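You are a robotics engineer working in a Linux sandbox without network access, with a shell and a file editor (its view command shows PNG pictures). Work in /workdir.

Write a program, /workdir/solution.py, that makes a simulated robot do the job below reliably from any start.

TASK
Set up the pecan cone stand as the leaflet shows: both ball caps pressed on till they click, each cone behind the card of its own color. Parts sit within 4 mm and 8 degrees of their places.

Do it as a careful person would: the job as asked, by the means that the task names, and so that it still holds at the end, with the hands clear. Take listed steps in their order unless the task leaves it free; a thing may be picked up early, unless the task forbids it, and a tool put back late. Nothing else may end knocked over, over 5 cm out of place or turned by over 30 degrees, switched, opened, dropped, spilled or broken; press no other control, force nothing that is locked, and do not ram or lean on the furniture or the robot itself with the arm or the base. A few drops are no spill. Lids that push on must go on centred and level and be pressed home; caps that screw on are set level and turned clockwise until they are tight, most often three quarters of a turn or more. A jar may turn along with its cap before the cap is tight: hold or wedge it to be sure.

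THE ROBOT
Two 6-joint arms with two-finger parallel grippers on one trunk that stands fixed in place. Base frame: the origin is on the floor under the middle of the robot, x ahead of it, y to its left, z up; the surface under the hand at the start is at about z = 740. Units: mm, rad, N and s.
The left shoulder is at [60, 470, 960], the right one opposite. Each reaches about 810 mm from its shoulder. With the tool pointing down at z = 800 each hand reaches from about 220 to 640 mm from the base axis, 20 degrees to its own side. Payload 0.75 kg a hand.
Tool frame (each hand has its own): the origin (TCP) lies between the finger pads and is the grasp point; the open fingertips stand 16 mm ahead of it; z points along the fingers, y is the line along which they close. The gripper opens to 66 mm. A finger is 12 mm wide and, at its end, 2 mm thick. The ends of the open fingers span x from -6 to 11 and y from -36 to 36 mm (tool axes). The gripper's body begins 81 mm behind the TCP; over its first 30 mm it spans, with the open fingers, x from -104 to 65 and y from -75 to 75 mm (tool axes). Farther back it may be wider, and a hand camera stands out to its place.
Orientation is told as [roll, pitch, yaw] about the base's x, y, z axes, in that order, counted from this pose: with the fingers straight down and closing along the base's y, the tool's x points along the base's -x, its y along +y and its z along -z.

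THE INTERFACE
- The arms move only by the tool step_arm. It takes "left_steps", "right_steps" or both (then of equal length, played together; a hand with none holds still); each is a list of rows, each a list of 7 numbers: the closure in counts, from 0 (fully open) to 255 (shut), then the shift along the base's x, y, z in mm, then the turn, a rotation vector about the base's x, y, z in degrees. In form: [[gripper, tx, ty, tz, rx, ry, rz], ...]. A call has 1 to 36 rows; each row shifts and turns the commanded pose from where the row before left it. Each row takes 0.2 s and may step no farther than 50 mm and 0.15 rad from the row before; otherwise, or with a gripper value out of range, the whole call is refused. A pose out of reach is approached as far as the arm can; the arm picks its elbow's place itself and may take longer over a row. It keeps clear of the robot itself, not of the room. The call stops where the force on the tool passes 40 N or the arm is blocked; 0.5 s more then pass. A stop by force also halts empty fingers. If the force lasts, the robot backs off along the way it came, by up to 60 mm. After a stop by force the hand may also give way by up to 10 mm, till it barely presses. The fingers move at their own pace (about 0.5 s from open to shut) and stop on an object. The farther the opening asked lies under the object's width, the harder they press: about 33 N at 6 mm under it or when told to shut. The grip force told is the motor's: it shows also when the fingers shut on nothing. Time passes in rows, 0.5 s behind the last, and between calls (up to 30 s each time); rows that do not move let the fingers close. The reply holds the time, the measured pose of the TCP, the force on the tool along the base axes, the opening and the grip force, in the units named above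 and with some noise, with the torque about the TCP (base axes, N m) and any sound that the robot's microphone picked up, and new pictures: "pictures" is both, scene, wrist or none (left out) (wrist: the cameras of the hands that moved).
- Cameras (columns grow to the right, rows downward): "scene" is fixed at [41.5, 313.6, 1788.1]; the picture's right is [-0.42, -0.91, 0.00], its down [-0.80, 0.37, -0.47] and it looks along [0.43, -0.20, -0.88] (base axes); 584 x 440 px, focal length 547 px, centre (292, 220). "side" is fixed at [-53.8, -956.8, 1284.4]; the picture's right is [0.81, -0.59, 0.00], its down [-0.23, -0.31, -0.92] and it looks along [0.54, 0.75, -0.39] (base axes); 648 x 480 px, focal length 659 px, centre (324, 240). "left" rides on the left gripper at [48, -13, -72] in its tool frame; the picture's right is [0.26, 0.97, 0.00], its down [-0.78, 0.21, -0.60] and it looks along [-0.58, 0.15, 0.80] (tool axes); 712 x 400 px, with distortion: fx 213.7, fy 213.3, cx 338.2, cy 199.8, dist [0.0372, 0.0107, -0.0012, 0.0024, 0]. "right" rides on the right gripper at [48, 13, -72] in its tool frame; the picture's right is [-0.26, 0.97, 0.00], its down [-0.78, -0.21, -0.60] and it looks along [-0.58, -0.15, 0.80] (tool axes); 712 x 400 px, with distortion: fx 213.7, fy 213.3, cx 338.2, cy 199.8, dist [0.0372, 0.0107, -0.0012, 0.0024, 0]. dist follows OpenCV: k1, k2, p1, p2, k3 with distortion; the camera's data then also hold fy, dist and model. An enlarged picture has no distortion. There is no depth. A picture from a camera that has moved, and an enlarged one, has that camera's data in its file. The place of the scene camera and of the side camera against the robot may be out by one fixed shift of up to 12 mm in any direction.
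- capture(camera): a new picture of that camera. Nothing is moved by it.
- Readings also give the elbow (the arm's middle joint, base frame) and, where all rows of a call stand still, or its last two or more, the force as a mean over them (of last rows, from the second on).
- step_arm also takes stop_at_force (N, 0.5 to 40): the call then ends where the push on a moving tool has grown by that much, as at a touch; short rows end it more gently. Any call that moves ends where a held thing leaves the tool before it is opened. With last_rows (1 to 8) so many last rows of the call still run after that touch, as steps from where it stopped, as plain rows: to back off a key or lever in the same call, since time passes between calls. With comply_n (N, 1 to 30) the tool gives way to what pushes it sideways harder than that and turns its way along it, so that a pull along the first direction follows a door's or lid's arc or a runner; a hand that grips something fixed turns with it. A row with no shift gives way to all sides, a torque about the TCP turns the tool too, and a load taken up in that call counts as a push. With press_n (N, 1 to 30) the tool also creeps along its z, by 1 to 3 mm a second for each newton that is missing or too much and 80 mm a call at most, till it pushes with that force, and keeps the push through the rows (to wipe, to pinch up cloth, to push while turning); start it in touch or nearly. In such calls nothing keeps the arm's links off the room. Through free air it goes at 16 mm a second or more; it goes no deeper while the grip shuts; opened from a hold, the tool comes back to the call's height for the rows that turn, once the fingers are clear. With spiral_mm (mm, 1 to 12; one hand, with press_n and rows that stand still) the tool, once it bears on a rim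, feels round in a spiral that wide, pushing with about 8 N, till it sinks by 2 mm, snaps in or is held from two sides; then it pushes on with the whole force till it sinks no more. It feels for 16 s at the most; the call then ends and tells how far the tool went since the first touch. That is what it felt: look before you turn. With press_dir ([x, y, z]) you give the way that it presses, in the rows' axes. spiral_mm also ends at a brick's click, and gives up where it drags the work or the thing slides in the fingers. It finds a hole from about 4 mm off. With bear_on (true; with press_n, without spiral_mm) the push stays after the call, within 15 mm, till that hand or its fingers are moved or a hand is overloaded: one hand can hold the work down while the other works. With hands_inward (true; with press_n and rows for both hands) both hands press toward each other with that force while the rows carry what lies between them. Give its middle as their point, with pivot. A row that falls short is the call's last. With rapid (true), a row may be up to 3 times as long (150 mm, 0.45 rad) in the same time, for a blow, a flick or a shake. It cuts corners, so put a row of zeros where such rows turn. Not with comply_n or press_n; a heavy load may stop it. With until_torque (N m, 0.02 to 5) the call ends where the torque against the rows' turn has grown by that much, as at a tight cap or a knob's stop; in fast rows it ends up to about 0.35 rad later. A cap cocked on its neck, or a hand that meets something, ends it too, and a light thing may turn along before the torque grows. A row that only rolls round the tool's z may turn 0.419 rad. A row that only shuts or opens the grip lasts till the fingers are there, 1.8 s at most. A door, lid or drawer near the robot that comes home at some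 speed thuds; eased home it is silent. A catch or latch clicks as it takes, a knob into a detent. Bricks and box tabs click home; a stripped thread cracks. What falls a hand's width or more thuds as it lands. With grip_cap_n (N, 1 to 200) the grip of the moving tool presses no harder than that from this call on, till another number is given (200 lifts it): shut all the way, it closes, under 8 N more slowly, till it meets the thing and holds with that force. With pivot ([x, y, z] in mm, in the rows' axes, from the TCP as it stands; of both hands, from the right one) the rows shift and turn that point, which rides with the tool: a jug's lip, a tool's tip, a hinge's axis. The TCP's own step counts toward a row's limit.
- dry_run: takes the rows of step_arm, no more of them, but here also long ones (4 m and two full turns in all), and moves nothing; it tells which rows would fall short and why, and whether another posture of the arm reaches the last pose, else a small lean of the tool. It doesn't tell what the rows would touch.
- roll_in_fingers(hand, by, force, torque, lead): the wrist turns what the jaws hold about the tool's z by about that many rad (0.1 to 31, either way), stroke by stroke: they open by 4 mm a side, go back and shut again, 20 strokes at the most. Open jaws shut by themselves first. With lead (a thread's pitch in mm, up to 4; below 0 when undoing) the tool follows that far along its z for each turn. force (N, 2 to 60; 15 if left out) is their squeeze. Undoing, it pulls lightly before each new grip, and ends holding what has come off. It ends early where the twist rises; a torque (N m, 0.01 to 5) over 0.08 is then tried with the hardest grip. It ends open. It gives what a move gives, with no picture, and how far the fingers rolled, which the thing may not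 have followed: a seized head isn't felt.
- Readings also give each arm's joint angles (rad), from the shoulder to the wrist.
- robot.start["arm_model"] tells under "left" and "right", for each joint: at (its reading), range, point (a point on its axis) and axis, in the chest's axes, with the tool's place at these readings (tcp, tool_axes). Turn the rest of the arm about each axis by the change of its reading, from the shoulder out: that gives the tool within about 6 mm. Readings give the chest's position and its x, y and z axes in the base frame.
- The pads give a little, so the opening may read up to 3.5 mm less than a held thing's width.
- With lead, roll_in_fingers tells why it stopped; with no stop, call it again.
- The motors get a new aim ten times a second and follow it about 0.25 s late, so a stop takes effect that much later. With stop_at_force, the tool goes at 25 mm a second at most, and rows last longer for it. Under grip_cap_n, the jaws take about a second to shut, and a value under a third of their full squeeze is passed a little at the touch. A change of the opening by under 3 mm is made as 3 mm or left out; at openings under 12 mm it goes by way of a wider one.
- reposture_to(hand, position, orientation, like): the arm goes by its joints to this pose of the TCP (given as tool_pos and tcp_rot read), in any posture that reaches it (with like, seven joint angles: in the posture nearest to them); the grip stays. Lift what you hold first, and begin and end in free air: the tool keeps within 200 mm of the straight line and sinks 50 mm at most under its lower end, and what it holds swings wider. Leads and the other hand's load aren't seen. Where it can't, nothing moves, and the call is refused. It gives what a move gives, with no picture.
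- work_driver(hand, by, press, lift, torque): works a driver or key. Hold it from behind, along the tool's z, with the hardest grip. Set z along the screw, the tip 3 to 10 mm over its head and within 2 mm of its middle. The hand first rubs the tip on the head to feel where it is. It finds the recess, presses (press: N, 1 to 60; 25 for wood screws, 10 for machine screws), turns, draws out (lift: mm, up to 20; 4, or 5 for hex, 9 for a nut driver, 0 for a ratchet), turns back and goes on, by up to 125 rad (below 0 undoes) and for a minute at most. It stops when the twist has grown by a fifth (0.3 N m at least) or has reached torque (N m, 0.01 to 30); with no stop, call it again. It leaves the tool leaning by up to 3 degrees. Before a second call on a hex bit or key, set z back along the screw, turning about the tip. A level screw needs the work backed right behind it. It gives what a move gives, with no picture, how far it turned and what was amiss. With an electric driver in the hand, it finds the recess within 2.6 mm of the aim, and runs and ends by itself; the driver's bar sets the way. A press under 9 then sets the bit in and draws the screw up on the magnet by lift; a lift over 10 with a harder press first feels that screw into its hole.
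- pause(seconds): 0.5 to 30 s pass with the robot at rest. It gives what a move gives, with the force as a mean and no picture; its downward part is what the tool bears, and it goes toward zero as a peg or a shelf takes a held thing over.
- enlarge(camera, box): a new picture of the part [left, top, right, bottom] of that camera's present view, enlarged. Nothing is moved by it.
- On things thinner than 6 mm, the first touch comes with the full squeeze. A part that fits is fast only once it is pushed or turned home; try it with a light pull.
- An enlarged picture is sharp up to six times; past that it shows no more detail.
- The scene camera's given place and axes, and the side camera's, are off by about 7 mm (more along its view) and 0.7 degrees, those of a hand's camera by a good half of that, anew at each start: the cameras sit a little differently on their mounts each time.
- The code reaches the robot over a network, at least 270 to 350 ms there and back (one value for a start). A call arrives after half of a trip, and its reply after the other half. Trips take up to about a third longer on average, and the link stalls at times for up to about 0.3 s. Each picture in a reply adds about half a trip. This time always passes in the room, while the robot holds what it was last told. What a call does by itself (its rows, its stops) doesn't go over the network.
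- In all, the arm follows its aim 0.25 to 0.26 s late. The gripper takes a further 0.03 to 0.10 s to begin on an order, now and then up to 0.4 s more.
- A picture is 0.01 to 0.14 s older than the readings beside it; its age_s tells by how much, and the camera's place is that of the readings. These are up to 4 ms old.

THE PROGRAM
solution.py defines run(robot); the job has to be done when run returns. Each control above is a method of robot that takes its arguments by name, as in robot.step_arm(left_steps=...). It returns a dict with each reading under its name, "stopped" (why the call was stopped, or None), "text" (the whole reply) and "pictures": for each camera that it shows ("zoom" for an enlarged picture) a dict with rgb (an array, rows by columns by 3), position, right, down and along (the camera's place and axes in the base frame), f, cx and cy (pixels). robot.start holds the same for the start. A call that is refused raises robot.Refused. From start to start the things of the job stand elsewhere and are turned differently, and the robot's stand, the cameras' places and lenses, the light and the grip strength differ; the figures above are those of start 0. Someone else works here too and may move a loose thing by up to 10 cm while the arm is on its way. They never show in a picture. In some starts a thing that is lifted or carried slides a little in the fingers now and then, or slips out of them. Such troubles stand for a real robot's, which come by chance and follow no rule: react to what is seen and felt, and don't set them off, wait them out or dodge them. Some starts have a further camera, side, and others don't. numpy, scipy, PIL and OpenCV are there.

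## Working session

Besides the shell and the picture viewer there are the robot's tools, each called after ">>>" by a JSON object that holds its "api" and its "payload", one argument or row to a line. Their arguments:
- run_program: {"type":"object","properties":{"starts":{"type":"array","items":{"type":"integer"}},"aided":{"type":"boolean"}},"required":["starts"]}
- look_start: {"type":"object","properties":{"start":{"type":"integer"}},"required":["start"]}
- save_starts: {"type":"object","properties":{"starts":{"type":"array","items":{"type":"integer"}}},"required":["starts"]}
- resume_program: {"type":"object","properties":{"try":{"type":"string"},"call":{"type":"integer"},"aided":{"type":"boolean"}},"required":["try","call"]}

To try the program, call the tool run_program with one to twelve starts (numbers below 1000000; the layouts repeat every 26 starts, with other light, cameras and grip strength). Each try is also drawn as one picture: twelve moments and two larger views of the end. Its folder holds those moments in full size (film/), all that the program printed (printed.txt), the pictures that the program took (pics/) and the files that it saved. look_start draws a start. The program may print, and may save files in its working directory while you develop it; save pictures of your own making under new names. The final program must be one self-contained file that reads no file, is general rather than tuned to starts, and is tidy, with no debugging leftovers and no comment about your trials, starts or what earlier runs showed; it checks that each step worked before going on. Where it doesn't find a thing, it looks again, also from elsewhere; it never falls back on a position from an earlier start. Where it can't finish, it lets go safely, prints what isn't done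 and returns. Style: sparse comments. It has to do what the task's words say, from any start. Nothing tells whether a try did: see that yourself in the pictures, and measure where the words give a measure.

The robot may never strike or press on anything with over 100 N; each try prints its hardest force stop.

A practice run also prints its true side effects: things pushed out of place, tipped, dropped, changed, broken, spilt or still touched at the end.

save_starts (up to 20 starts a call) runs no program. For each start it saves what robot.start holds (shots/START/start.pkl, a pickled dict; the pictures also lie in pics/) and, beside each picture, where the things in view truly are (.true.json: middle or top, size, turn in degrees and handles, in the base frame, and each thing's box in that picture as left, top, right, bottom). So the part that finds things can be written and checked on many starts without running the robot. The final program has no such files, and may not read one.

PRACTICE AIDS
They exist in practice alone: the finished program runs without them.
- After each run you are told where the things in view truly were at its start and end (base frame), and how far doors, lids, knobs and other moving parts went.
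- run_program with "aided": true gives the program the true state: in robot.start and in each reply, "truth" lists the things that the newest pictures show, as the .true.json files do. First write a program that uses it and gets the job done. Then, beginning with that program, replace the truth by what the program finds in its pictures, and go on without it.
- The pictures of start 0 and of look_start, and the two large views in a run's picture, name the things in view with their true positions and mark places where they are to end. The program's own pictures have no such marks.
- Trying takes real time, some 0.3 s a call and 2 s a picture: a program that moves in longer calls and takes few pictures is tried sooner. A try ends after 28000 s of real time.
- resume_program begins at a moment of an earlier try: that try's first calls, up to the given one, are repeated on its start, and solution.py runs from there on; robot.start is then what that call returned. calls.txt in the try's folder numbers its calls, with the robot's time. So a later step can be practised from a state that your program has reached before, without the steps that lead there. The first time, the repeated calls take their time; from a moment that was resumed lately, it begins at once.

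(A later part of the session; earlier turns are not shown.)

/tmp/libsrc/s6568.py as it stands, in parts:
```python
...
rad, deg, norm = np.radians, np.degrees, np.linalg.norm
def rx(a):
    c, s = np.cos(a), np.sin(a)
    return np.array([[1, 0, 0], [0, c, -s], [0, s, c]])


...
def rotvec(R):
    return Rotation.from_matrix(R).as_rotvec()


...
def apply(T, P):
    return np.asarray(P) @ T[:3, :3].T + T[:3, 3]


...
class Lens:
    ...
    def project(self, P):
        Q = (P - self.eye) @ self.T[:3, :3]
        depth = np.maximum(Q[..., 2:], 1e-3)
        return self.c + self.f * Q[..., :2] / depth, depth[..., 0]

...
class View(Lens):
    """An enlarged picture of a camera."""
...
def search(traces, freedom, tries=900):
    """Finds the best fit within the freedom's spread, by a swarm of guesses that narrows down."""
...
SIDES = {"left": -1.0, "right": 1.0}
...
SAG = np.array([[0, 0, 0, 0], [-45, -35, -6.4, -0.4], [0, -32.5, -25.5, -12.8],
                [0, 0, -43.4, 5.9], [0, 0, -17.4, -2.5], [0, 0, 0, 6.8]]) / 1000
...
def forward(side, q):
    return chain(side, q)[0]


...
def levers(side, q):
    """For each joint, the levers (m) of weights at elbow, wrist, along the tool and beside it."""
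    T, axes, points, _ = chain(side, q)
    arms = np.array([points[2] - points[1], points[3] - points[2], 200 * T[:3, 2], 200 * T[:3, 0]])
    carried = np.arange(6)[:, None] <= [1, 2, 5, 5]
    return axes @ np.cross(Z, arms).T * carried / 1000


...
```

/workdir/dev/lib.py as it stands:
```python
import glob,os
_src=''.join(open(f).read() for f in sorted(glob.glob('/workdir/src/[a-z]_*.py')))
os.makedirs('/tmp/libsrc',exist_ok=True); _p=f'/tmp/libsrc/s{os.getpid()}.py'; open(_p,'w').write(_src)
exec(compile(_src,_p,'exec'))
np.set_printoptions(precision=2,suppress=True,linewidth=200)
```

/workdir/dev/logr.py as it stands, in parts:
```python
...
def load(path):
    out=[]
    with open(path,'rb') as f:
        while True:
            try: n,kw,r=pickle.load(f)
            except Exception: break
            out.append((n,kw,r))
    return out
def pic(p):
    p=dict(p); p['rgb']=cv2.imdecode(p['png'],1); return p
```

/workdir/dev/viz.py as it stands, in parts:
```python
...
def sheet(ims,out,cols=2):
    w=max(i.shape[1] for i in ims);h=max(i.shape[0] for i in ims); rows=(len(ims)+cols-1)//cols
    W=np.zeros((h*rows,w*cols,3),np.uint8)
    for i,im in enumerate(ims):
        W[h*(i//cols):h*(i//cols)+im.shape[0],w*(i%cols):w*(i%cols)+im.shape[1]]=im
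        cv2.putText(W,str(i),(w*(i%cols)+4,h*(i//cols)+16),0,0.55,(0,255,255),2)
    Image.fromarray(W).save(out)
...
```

View /tmp/m.png

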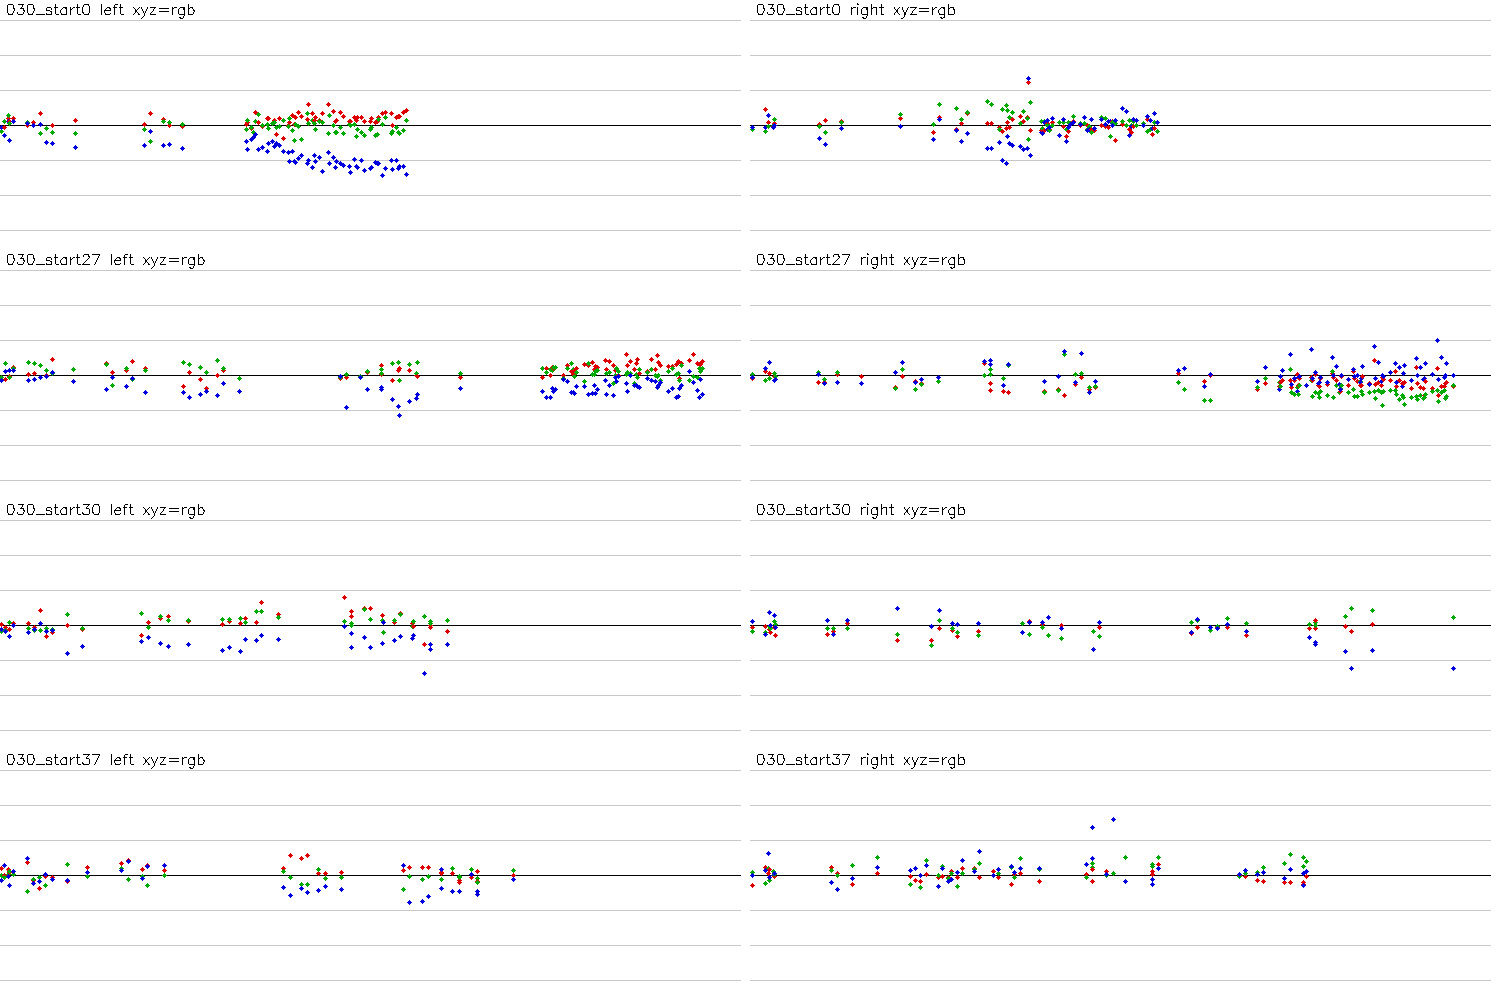

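```bash
cd /workdir && export OMP_NUM_THREADS=1 && cat > /tmp/lag4.py <<'EOF'
import sys,pickle; sys.path.insert(0,'/workdir/dev')
from lib import *
D=pickle.load(open('/tmp/lag.pkl','rb'))
rows={}
for r,h,i,q0,q1,A,w,c in D:
    if r!='030_start0' or h!='left' or i<400: continue
    s=SIDES[h]; sag=(levers(s,q1)*SAG).sum(1); T=forward(s,q1); Ta=forward(s,A[-1])
    key=tuple((T[:3,3]/40).round().astype(int))
    rows.setdefault(key,[]).append((i,(Ta[:3,3]-T[:3,3]),deg(rotvec(Ta[:3,:3]@T[:3,:3].T)),len(A),T[:3,3]))
for k,v in rows.items():
    if len(v)>6:
        print(v[0][4].round(0),v[0][3]); 
        for j,n in enumerate('xyz'): print('  ',n,' '.join(f'{x[1][j]:5.1f}' for x in v),' | ',' '.join(f'{x[2][j]:5.2f}' for x in v))
EOF
python3 /tmp/lag4.py | head -24
```

```text
[407. 211. 977.] 15
   x   3.4   2.6   3.6   2.6   0.5   2.9   2.9   1.8  |  -0.47 -0.64 -0.77 -0.76 -0.41 -0.74 -0.74 -0.52
   y  -2.9  -3.7  -3.4  -5.3  -2.5  -3.8  -3.0  -2.4  |  -0.91 -1.19 -1.40 -1.32 -0.83 -1.41 -1.40 -1.15
   z   9.8  11.2  11.4  12.9  11.4  13.4  13.6  12.5  |  -0.19 -0.15 -0.20  0.02  0.02 -0.08  0.08 -0.02
[289. 188. 977.] 9
   x  -1.6  -2.0  -1.5  -4.0  -2.4  -1.6  -2.1  -1.1  |  -0.78 -0.67 -0.70 -0.75 -0.68 -0.83 -0.90 -0.88
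   y  -0.5   0.8  -0.8   0.1  -1.1   0.2   0.6   1.2  |  -0.64 -0.66 -0.80 -0.81 -0.96 -0.89 -1.06 -1.07
   z  11.5  10.7  13.2  13.2  13.5  14.8  14.2  14.4  |  -0.09 -0.04 -0.11  0.08 -0.21  0.20  0.18  0.09
[430. 401. 979.] 12
   x   0.4  -1.4  -0.8  -1.4  -1.1  -1.3  -1.2  -1.9  |  -0.12 -0.02 -0.11 -0.15  0.15 -0.04  0.07  0.06
   y   2.0   0.4   3.1   0.7   2.0   2.4   2.2   1.9  |  -0.94 -1.17 -1.15 -1.28 -1.25 -1.42 -1.41 -1.41
   z  10.4  11.7  13.8  12.9  14.7  14.6  14.1  14.9  |   0.25  0.16  0.34  0.21  0.39  0.45  0.27  0.37
[528. 414. 976.] 13
   x   4.9   4.3   3.4   4.6   3.4   4.2   3.7   3.5  |   0.07 -0.03  0.02 -0.09  0.01 -0.11  0.11  0.06
   y  -1.1   0.6   0.7  -0.1   0.7   1.4   0.4   1.1  |  -1.40 -1.34 -1.51 -1.70 -1.72 -1.65 -1.75 -1.72
   z  11.9  11.4  13.3  13.2  14.1  13.7  15.8  14.5  |   0.11  0.30  0.29  0.41  0.23  0.46  0.18  0.43
[ 325.  440. 1067.] 12
   x  -2.0  -0.3  -3.6  -3.9  -3.5  -2.8  -4.0  -4.3  |   0.08  0.14  0.12  0.12  0.17  0.18  0.19  0.14
   y   0.8   0.1   2.8   0.3   1.9   2.1  -0.4   0.1  |  -0.42 -0.79 -0.60 -0.63 -0.92 -0.96 -0.80 -0.66
   z   7.6   8.1   8.8  11.1  10.3  10.9  10.7  11.6  |   0.31  0.07  0.21  0.08  0.02  0.20  0.16  0.23
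[296. 396. 978.] 11
   x   0.3  -2.1  -2.1  -1.7  -2.2  -2.1  -2.2  |  -0.10 -0.07 -0.19  0.02 -0.10 -0.01  0.00
   y   0.1  -0.6   0.3   0.7   0.3  -1.1   0.9  |  -0.55 -0.97 -0.95 -0.72 -0.84 -0.94 -0.66
   z   6.5   9.2   9.1   9.1  10.0   9.3   9.8  |  -0.13 -0.13 -0.11  0.11 -0.17 -0.13 -0.12
```

```bash
cd /workdir && grep "grasp\|lay \|slide\|TROUBLE\|review \[(\|recover lost\|put_up" runs/030_start37/dev.txt | head -44 | cut -c1-150; ls runs/030_start37/pics | wc -l;  python3 - <<'EOF'
import sys; sys.path.insert(0,'/workdir/dev')
from logr import load,pic; from viz import sheet
import cv2
L=load('/workdir/runs/030_start37/log.pkl'); ims=[]
for i,(n,kw,r) in enumerate(L):
    if n=='enlarge' and (i in (269,270,271,316,317,318,331,332,333,391-2,391-1,391)):
        im=cv2.resize(pic(r['pictures']['zoom'])['rgb'],None,fx=.7,fy=.7,interpolation=cv2.INTER_AREA); cv2.putText(im,f'{i} {kw["camera"]}',(30,16),0,.5,(0,255,0),2); ims.append(im)
sheet(ims,'/tmp/m.png',3)
EOF
```

```text
[44] grasp left shelf at [379.  57. 740.] lean 10
[54] lay [276. 330. 740.]
[64] grasp left shelf at [290.  34. 740.] lean 10
[75] lay [287. 331. 750.]
[85] slide base 17 to [395.  36.] -28
[85] grasp left base at [575.  21. 740.] lean 30
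[111] slide base 9 to [396.  22.] -18
[111] grasp left base at [501.  67. 741.] lean 0
[134] grasp right board at [ 474. -198.  746.] lean 10
[144] put_up right left end board
[168] grasp right board at [ 474. -148.  746.] lean 30
[179] put_up right right end board
[201] grasp left shelf at [288. 329. 750.] lean 10
[211] put_up left front shelf
[235] grasp left shelf at [276. 331. 740.] lean 10
[245] put_up left back shelf
[265] grasp right cap at [ 345. -207.  740.] lean 0
[271] review [('green cone', [402.0, 332.0, 753.0], False), ('cap', [345.0, -208.0, 751.0], True)]
[271] TROUBLE the green cone isn't where it was
[282] recover lost []
[282] grasp right cap at [ 345. -208.  740.] lean 0
[293] put_up right left ball cap
[312] grasp right cap at [ 362. -289.  740.] lean 20
[318] review [('red cone', [409.0, 271.0, 753.0], True)]
[318] TROUBLE the red cone isn't where it was
[328] review [('red cone', [402.0, 256.0, 753.0], True)]
[328] recover lost []
[328] grasp right cap at [ 363. -289.  740.] lean 20
[333] review [('cap', [329.0, -365.0, 751.0], True)]
[333] TROUBLE the cap isn't where it was
[343] recover lost []
[343] grasp right cap at [ 329. -365.  740.] lean 20
[353] put_up right right ball cap
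[370] TROUBLE the right arm was stopped
[382] recover lost []
[382] put_up right right ball cap
[401] TROUBLE the right arm was stopped
[413] recover lost []
[413] lay [ 258. -440.  740.]
[422] grasp right cap at [ 258. -439.  740.] lean 20
[434] put_up right right ball cap
[438] TROUBLE the cap isn't to be seen where it should be
[449] recover lost []
[449] put_up right right ball cap
812
```

View /tmp/m.png

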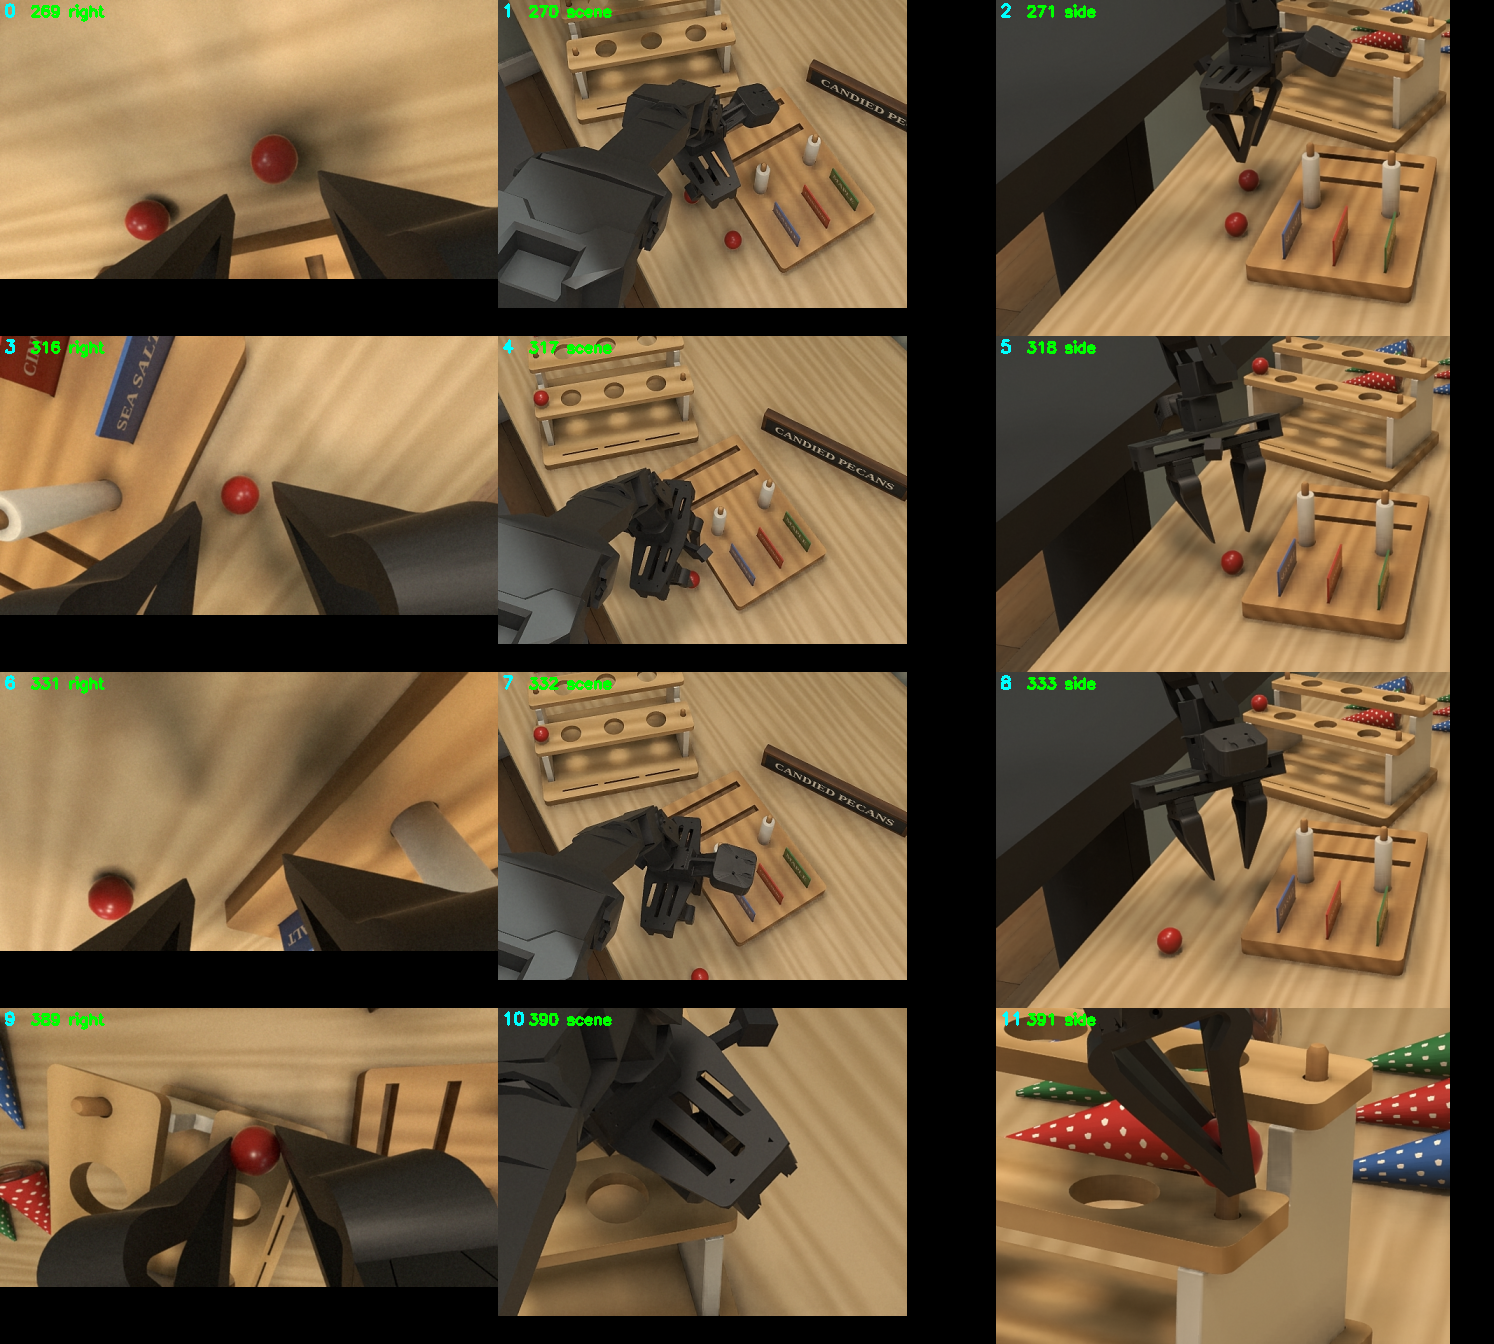

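```bash
cd /workdir && awk '/^\[343\] grasp/{f=1} /^\[357\]/{f=0} f' runs/030_start37/dev.txt | cut -c1-160; python3 - <<'EOF'
import re,glob,numpy as np
for f in sorted(glob.glob('/workdir/runs/030*/dev.txt')):
    L=[l for l in open(f) if '!!' not in l]; out=[]; kind=''
    for i,l in enumerate(L):
        if ' grasp ' in l: kind=l.split()[2][0]+':'+re.search(r'(shelf|base|board|cap|cone|post|sign|card)',l)[1]
        if 'set_fingers 0 ->' in l and 'move miss' in L[i-1]:
            m=[float(x) for x in re.search(r'miss \[(.*?)\]',L[i-1])[1].split()]
            if np.linalg.norm(m)>2.6: out.append(f'{l.split()[0]}{kind}{m}')
    print(f[14:-8],sum('set_fingers 0 ->' in l for l in L),' '.join(out))
EOF
```

```text
[343] grasp right cap at [ 329. -365.  740.] lean 20
[344] set_fingers 36 -> 36.3
[346] look44 right0.91 cap 0.90 d[-1.8 -0.7  0. ] [ 0.  0. -0.] rb[-0.9  0.4  4.1]0.18 0.4s
[348] review []
[349] descend miss [ 0.8  0.3 -0.9] [ 0.  -0.2  0.1] z 796.8 way [ 1.  1.  1.  1. -1. -1.]
[350] move miss [3.5 1.2 2.2] [ 0.  -0.8 -0.3] z 758.6 F [-4.4, -1.0, 4.1]
[351] set_fingers 0 -> 22.6
[352] move miss [1.8 1.  0.9] [ 0.  -0.5 -0.2] z 770.4 F [3.0, -0.1, -6.3]
[353] move miss [1.5 0.3 0.8] [-0.  -0.4 -0.1] z 794.5 F [3.3, 1.1, -5.6]
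[353] put_up right right ball cap
030_start0 10 
030_start27 25 [311]l:cone[2.9, 0.2, 1.5] [563]r:sign[3.0, 0.1, 3.2] [856]r:card[3.8, 1.1, 2.3]
030_start30 28 [774]r:card[3.8, 0.3, 5.1]
030_start37 27 [209]l:shelf[2.7, -1.2, 0.4] [243]l:shelf[2.4, -1.1, -0.3] [351]r:cap[3.5, 1.2, 2.2] [647]r:sign[2.3, 0.7, 1.9]
```

```bash
cd /workdir && export OMP_NUM_THREADS=1 && cat > /tmp/leaf.py <<'EOF'
import sys,pickle; sys.path.insert(0,'/workdir/dev')
from lib import *; from viz import sheet
S=pickle.load(open('/workdir/dev/scenes.pkl','rb')); ims=[]
for n in range(26):
    st=pickle.load(open(f'/workdir/shots/{n}/start.pkl','rb')); v=View(st['pictures']['scene'])
    T=[T for k,p,T in S[n]['things'] if k=='leaflet']
    if not T: ims.append(np.zeros((130,220,3),np.uint8)); continue
    up=rx(rad(-32))@Z; x,h=np.meshgrid(np.arange(0,220,1.),np.arange(130,0,-1.))
    P=x[...,None]*X+h[...,None]*up+8*Z
    uv=v.project(apply(T[0],P))[0].astype(np.float32); ims.append(cv2.remap(v.rgb,uv,None,cv2.INTER_CUBIC))
sheet(ims,'/tmp/m.png',6)
EOF
python3 /tmp/leaf.py
```

```text
(no output)
```

View /tmp/m.png

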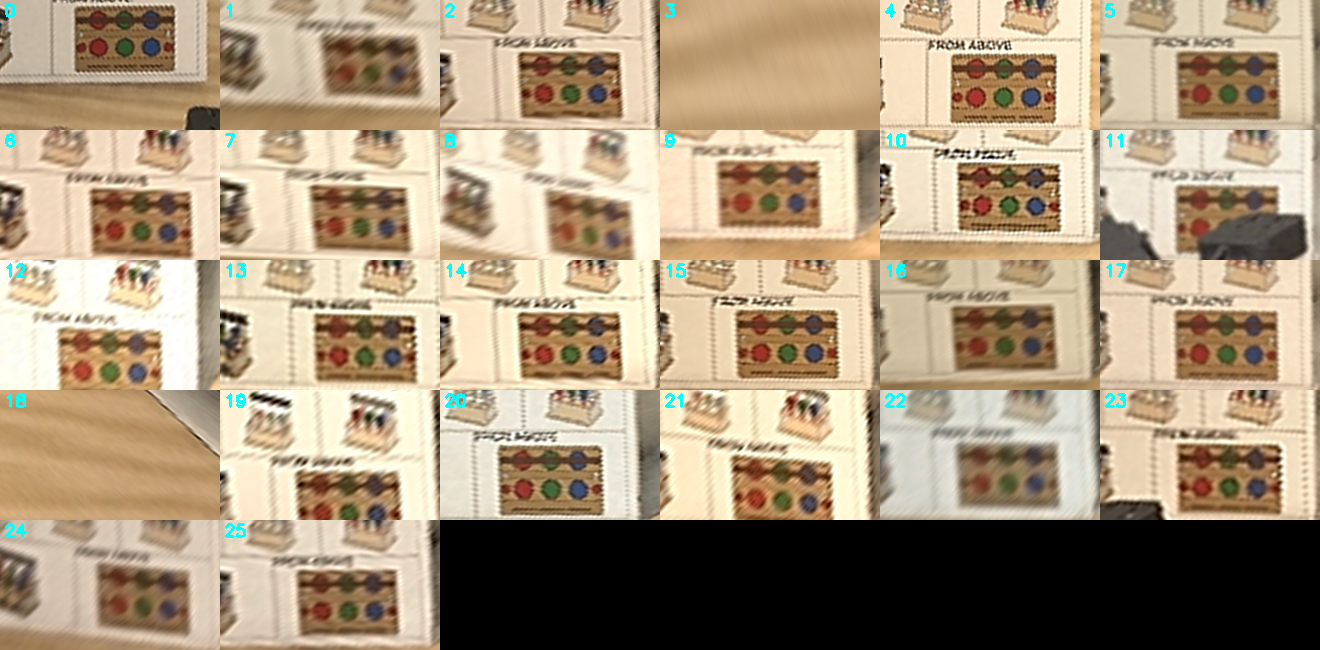

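```bash
cd /workdir; wc -l src/*; cat src/a_geom.py src/b_shape.py src/c_parts.py
```

```text
   109 src/a_geom.py
   156 src/b_shape.py
   130 src/c_parts.py
   416 src/d_vision.py
   275 src/e_arm.py
   188 src/f_sight.py
   231 src/g_motion.py
   262 src/h_plan.py
   191 src/i_skill.py
   319 src/j_job.py
  2277 total
import re
from contextlib import suppress
from copy import copy
from functools import cache, cached_property

import cv2
import numpy as np
from scipy.sparse import csr_array
from scipy.sparse.csgraph import dijkstra
from scipy.spatial import ConvexHull
from scipy.spatial.transform import Rotation

# ---------------------------------------------------------------- geometry

X, Y, Z = np.eye(3)
DOWN = np.diag([-1.0, 1.0, -1.0])
rad, deg, norm = np.radians, np.degrees, np.linalg.norm


def rx(a):
    c, s = np.cos(a), np.sin(a)
    return np.array([[1, 0, 0], [0, c, -s], [0, s, c]])


def ry(a):
    c, s = np.cos(a), np.sin(a)
    return np.array([[c, 0, s], [0, 1, 0], [-s, 0, c]])


def rz(a):
    c, s = np.cos(a), np.sin(a)
    return np.array([[c, -s, 0], [s, c, 0], [0, 0, 1]])


def rot(v):
    return cv2.Rodrigues(np.asarray(v, float))[0]


def rotvec(R):
    return Rotation.from_matrix(R).as_rotvec()


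def pose(R=None, p=(0, 0, 0)):
    T = np.eye(4)
    if R is not None:
        T[:3, :3] = R
    T[:3, 3] = p
    return T


def at(x=0.0, y=0.0, z=0.0, yaw=0.0):
    return pose(rz(yaw), (x, y, z))


def raised(T, height):
    return at(z=height) @ T


def backed(T, distance):
    return T @ at(z=-distance)


def inv(T):
    return pose(T[:3, :3].T, -T[:3, :3].T @ T[:3, 3])


def squared_up(T):
    U, _, V = np.linalg.svd(T[:3, :3])
    return pose(U @ V, T[:3, 3])


def apply(T, P):
    return np.asarray(P) @ T[:3, :3].T + T[:3, 3]


def unit(v):
    return v / np.maximum(norm(v, axis=-1, keepdims=True), 1e-12)


def wrap(a):
    return (a + np.pi) % (2 * np.pi) - np.pi


def yaw_of(T):
    return np.arctan2(T[1, 0] - T[0, 1], T[0, 0] + T[1, 1])


def tilt_of(T):
    return np.arccos(np.clip(T[2, 2], -1, 1))


def twist(xi, pivot):
    """The motion that turns by xi[3:] about pivot and shifts by xi[:3]."""
    R = rot(xi[3:])
    return pose(R, pivot + xi[:3] - R @ pivot)


def untwist(M, pivot):
    return np.r_[apply(M, pivot) - pivot, rotvec(M[:3, :3])]


def between(A, B, t):
    R = rot(t * rotvec(B[:3, :3] @ A[:3, :3].T)) @ A[:3, :3]
    return pose(R, A[:3, 3] + t * (B[:3, 3] - A[:3, 3]))


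def turn_onto(a, b):
    axis = np.cross(a, b)
    return rot(unit(axis) * np.arctan2(norm(axis), a @ b))


# ---------------------------------------------------------------- shapes

class Shape:
    """A rigid thing: sampled edges for the cameras, convex solids for hiding and collisions."""

    def __init__(self):
        # edge columns: point, tangent, normal of face one and of face two, spacing, face one is brighter
        self.edges = np.zeros((0, 14))
        # outline columns: point on the axis, radius, slope, spacing
        self.outlines = np.zeros((0, 6))
        self.balls, self.solids, self.corners = [], [], []

    def add(self, P, t, n1, n2, gap, bright):
        rows = np.zeros((len(P), 14))
        rows[:, 0:3], rows[:, 3:6], rows[:, 6:9], rows[:, 9:12] = P, t, n1, n2
        rows[:, 12], rows[:, 13] = gap, bright
        self.edges = np.vstack([self.edges, rows])

    def line(self, a, b, n1, n2, bright=False, gap=1.5):
        a, b = np.array(a, float), np.array(b, float)
        n = max(1, round(norm(b - a) / gap - 0.1))
        self.add(a + np.outer((np.arange(n) + 0.5) / n, b - a), unit(b - a), n1, n2, gap, bright)

    def ring(self, centre, r, wall, face=Z, bright=False):
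        n = max(16, round(r * 4 / 8) * 8)
        a = (np.arange(n) + 0.5) * 2 * np.pi / n
        out = np.c_[np.cos(a), np.sin(a), 0 * a]
        self.add(centre + r * out, np.cross(Z, out), face, wall * out, 2 * np.pi * r / n, bright)

    def rim(self, x, y, z, dx, dy, wall, corner=0.0):
        """The edges of a level rectangle; its walls face out (1) or in (-1)."""
        for n, t, half, length in ((X, Y, dx, dy), (-X, Y, dx, dy), (Y, X, dy, dx), (-Y, X, dy, dx)):
            mid = np.array([x, y, z]) + n * half / 2
            if length > 5:
                reach = t * (length / 2 - corner)
                self.line(mid - reach, mid + reach, Z, wall * n, True)

    def prism(self, outline, thick, frame):
        """The edges of a counter-clockwise outline drawn out along the z of frame."""
        P = np.c_[outline, np.zeros(len(outline))] @ frame.T
        ez = frame[:, 2]
        sides = np.cross(unit(np.roll(P, -1, 0) - P), ez)
        for i, (a, b) in enumerate(zip(P, np.roll(P, -1, 0))):
            for s in (1, -1):
                self.line(a + s * ez * thick / 2, b + s * ez * thick / 2, sides[i], s * ez)
            if thick > 5:
                self.line(a - ez * thick / 2, a + ez * thick / 2, sides[i], sides[i - 1])

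    def solid(self, points):
        points = np.array(points, float)
        self.solids.append(np.unique(ConvexHull(points).equations.round(5), axis=0))
        self.corners.append(points)

    def box(self, xs, ys, zs):
        self.solid([(x, y, z) for x in xs for y in ys for z in zs])

    def turned(self, x, y, z0, r0, z1, r1, drawn=True):
        """An upright cylinder or cone."""
        n = round((z1 - z0) / 1.5 - 0.1)
        t = (np.arange(n) + 0.5) / n
        one = np.ones(n)
        rows = np.c_[x * one, y * one, z0 + t * (z1 - z0), r0 + t * (r1 - r0), one * (r1 - r0) / (z1 - z0), 1.5 * one]
        if drawn:
            self.outlines = np.vstack([self.outlines, rows])
        a = np.arange(10) * np.pi / 5
        self.solid([(x + r * np.cos(b), y + r * np.sin(b), z) for z, r in ((z0, r0), (z1, r1)) for b in a])

    def peg(self, x, y, z0, z1):
        self.turned(x, y, z0, 4.0, z1 - 2, 4.0)
        self.ring(np.array([x, y, z1]), 2.4, 1)

    def seen_from(self, eye):
        """Edge points facing eye: points, tangents, directions into face one, spacings, polarities."""
        E = self.edges
        ray = unit(eye - E[:, :3])
        one, two = (ray * E[:, 6:9]).sum(1), (ray * E[:, 9:12]).sum(1)
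        into = np.cross(E[:, 3:6], E[:, 6:9])
        into *= -np.sign((into * E[:, 9:12]).sum(1))[:, None]
        keep = (np.maximum(one, two) > 0.05) & (np.minimum(abs(one), abs(two) + E[:, 13]) > 0.04)
        parts = [np.c_[E[:, :6], into, E[:, 12], E[:, 13] * (one > 0.1)][keep]]
        O = self.outlines
        if len(O):
            d = eye - O[:, :3]
            cos = (O[:, 3] + O[:, 4] * d[:, 2]) / np.maximum(np.hypot(d[:, 0], d[:, 1]), 1e-6)
            for s in (1, -1):
                a = np.arctan2(d[:, 1], d[:, 0]) + s * np.arccos(np.clip(cos, -1, 1))
                out = np.c_[np.cos(a), np.sin(a), 0 * a]
                rows = np.c_[O[:, :3] + out * O[:, 3:4], unit(Z + out * O[:, 4:5]), -out, O[:, 5], 0 * a]
                parts.append(rows[abs(cos) < 0.9])
        for centre, r in self.balls:
            d = norm(eye - centre)
            w = (eye - centre) / d
            u = unit(np.cross(w, X + 0.31 * Y))
            a = np.arange(48)[:, None] * np.pi / 24
            out = np.cos(a) * u + np.sin(a) * np.cross(w, u)
            P = centre + w * r * r / d + out * r * np.sqrt(max(1 - (r / d) ** 2, 0))
            parts.append(np.c_[P, np.cross(w, out), -out, np.full(48, r * np.pi / 24), np.zeros(48)])
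        return np.vstack(parts)

    def bound(self, pitch=5.0):
        P = np.vstack(self.corners)
        self.middle = (P.min(0) + P.max(0)) / 2
        self.radius = norm(P - self.middle, axis=1).max()
        self.box_half = np.ptp(P, axis=0) / 2
        self.ends = np.outer([0.9, -0.9], self.box_half * (self.box_half > 25) * [1, 1, 0])
        self.wires = np.unique(np.vstack([hull_wires(c, pitch) for c in self.corners]).round(2), axis=0)
        return self


def hull_wires(corners, pitch):
    """Points along the edges of a convex solid."""
    hull = ConvexHull(corners)
    points = [corners]
    for face, plane, neighbours in zip(hull.simplices, hull.equations, hull.neighbors):
        for k, other in enumerate(neighbours):
            a, b = corners[np.sort(np.delete(face, k))]
            if plane[:3] @ hull.equations[other, :3] < 0.999:
                points.append(np.linspace(a, b, int(norm(b - a) / pitch) + 2))
    return np.vstack(points)


def depth_in(shape, P):
    """How far the points lie inside the shape; below zero outside."""
    return np.max([-(P @ S[:, :3].T + S[:, 3]).max(1) for S in shape.solids], axis=0)


def hides(shape, eye, P, grow):
    """Which points the shape hides from eye, all in its own frame."""
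    d = P - eye
    along = np.clip(d @ (shape.middle - eye) / (d * d).sum(1), 0, 1)
    near = np.flatnonzero(norm(eye + d * along[:, None] - shape.middle, axis=1) < shape.radius + max(grow, 0))
    hidden = np.zeros(len(P), bool)
    if len(near):
        d = d[near]
        end = 1 - 1.0 / norm(d, axis=1)
        for S in shape.solids:
            rate = d @ S[:, :3].T + 1e-9
            t = (grow - S[:, :3] @ eye - S[:, 3]) / rate
            enter = np.where(rate < 0, t, 0).max(1)
            leave = np.where(rate > 0, t, 1).min(1)
            hidden[near] |= (enter < np.minimum(leave, end)) & (enter > 0)
    return hidden


def gap(a, b, limit):
    """About the least distance between two things, up to limit; below zero where they overlap."""
    if norm(a.middle - b.middle) > a.shape.radius + b.shape.radius + limit:
        return limit
    for one, other in ((a, b), (b, a)):
        P = apply(inv(other.T) @ one.T, one.shape.wires)
        P = P[(abs(P - other.shape.middle) < other.shape.box_half + max(limit, 0)).all(1)]
        if len(P):
            limit = min(limit, -depth_in(other.shape, P).max())
    return limit


# ---------------------------------------------------------------- the kit

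TABLE = 740.0
COLOURS = {"red": -68.0, "green": 0.0, "blue": 68.0}
END, FRONT, BACK = 112.0, -22.0, 50.0
CONE_RIM = 112.8
CONE_SLOPE = np.arctan2(24.0 - 1.3, CONE_RIM)


def base_shape():
    s = Shape()
    s.rim(0, 0, 16, 256, 172, 1, 7)
    s.box((-128, 128), (-86, 86), (0, 16))
    for u in (-END, END):
        s.rim(u, 14, 16, 11.2, 129.4, -1)
    for u in COLOURS.values():
        s.rim(u, -72, 16, 57.2, 3, -1)
    return s


def shelf_shape():
    s = Shape()
    s.rim(0, 0, 10, 250, 54, 1, 6)
    s.box((-125, 125), (-27, 27), (0, 10))
    for u, r in ((-END, 4.6), (-68, 16), (0, 16), (68, 16), (END, 4.6)):
        s.ring(np.array([u, 0, 10]), r, -1, Z, True)
    return s


def board_shape():
    s = Shape()
    s.prism([(-64, 0), (64, 0), (64, 110), (6, 110), (6, 82), (-64, 82)], 10, np.array([Y, Z, X]).T)
    s.box((-5, 5), (-64, 64), (0, 82))
    s.box((-5, 5), (6, 64), (0, 110))
    s.peg(0, -36, 82, 104)
    s.peg(0, 36, 110, 132)
    return s


def post_shape():
    s = Shape()
    s.turned(0, 0, 0, 9, 70, 9)
    s.ring(np.array([0, 0, 70.7]), 8.7, 1)
    s.ring(np.array([0, 0, 0.3]), 8.7, 1, -Z)
    s.peg(0, 0, 71, 85)
    return s


def plate_shape(length, thick, height):
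    s = Shape()
    x = length / 2
    s.prism([(-x, 0), (x, 0), (x, height), (-x, height)], thick, np.array([X, Z, -Y]).T)
    s.box((-x, x), (-thick / 2, thick / 2), (0, height))
    return s


def cone_shape():
    s = Shape()
    s.turned(0, 0, 0, 1.3, CONE_RIM, 24.0)
    s.ring(np.array([0, 0, CONE_RIM]), 24.0, 1)
    s.turned(0, 0, CONE_RIM, 22, 122, 9, drawn=False)
    return s


def cap_shape():
    s = Shape()
    s.balls.append((np.array([0, 0, 10.9]), 11.8))
    s.solid(np.array([0, 0, 10.9]) + 11.8 * unit(np.delete(np.mgrid[-1:2, -1:2, -1:2].reshape(3, -1).T, 13, 0)))
    return s


def rack_shape():
    s = Shape()
    s.rim(0, 0, 16, 230, 156, 1, 7)
    s.box((-115, 115), (-78, 78), (0, 16))
    return s


def leaflet_shape():
    s = Shape()
    up, out = rx(rad(-32)) @ Z, rx(rad(-32)) @ -Y
    corners = [np.array([x, 0, 8]) + h * up for x, h in ((-210, 0), (210, 0), (210, 297), (-210, 297))]
    for a, b in zip(corners, np.roll(corners, -1, 0)):
        s.line(a, b, out, unit(np.cross(b - a, out)))
    s.solid(corners + [(x, 160, 0) for x in (-210, 210)])
    return s


SHAPES = {kind: shape.bound() for kind, shape in {
    "base": base_shape(), "shelf": shelf_shape(), "board": board_shape(), "post": post_shape(),
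    "sign": plate_shape(250, 16, 44), "card": plate_shape(56, 2, 40), "cone": cone_shape(), "cap": cap_shape(),
    "rack": rack_shape(), "leaflet": leaflet_shape()}.items()}

# the ways in which things lie on the table, the usual one first, each with the turn (degrees) that changes nothing
UPRIGHT = np.eye(4)
RESTS = {"cone": [(pose(ry(np.pi / 2 - CONE_SLOPE), (-60, 0, 1.3)), 360)], "cap": [(UPRIGHT, 1)],
         "shelf": [(UPRIGHT, 180)], "sign": [(UPRIGHT, 180)], "post": [(UPRIGHT, 1), (pose(ry(np.pi / 2), (-42, 0, 9)), 360)]}


class Thing:
    def __init__(self, kind, paint=None, T=UPRIGHT, shape=None):
        self.kind, self.paint, self.T = kind, paint, T
        self.shape = shape or SHAPES[kind]
        self.rests = RESTS.get(kind, [(UPRIGHT, 360)])
        # what it sits on or in, its place there, and the spread of its pose about that place and a pivot
        self.on, self.seat, self.play, self.pivot = None, None, None, self.shape.middle
        self.blur, self.margin, self.home = 0.2, 0.0, None

    def __str__(self):
        return f"{self.paint} {self.kind}" if self.kind in ("cone", "card") else self.kind

    def sit(self, on, seat, play, pivot=(0, 0, 0)):
        self.on, self.seat, self.play, self.pivot = on, seat, play, np.array(pivot, float)

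    @property
    def middle(self):
        return apply(self.T, self.shape.middle)


def stocked_rack():
    rack = Thing("rack")
    parts = [Thing("board", "white", at(x, 0, 6)) for x in (-92, -42)]
    parts += [Thing("post", "white", at(8, y, 6)) for y in (-42, 42)]
    parts += [Thing("card", paint, at(72, y, 6)) for paint, y in (("blue", -44), ("red", 4), ("green", 52))]
    for part in parts:
        part.sit(rack, part.T, sliding(0.5, 0.4))
        part.home = part.T[:3, 3]
    return [rack] + parts
```

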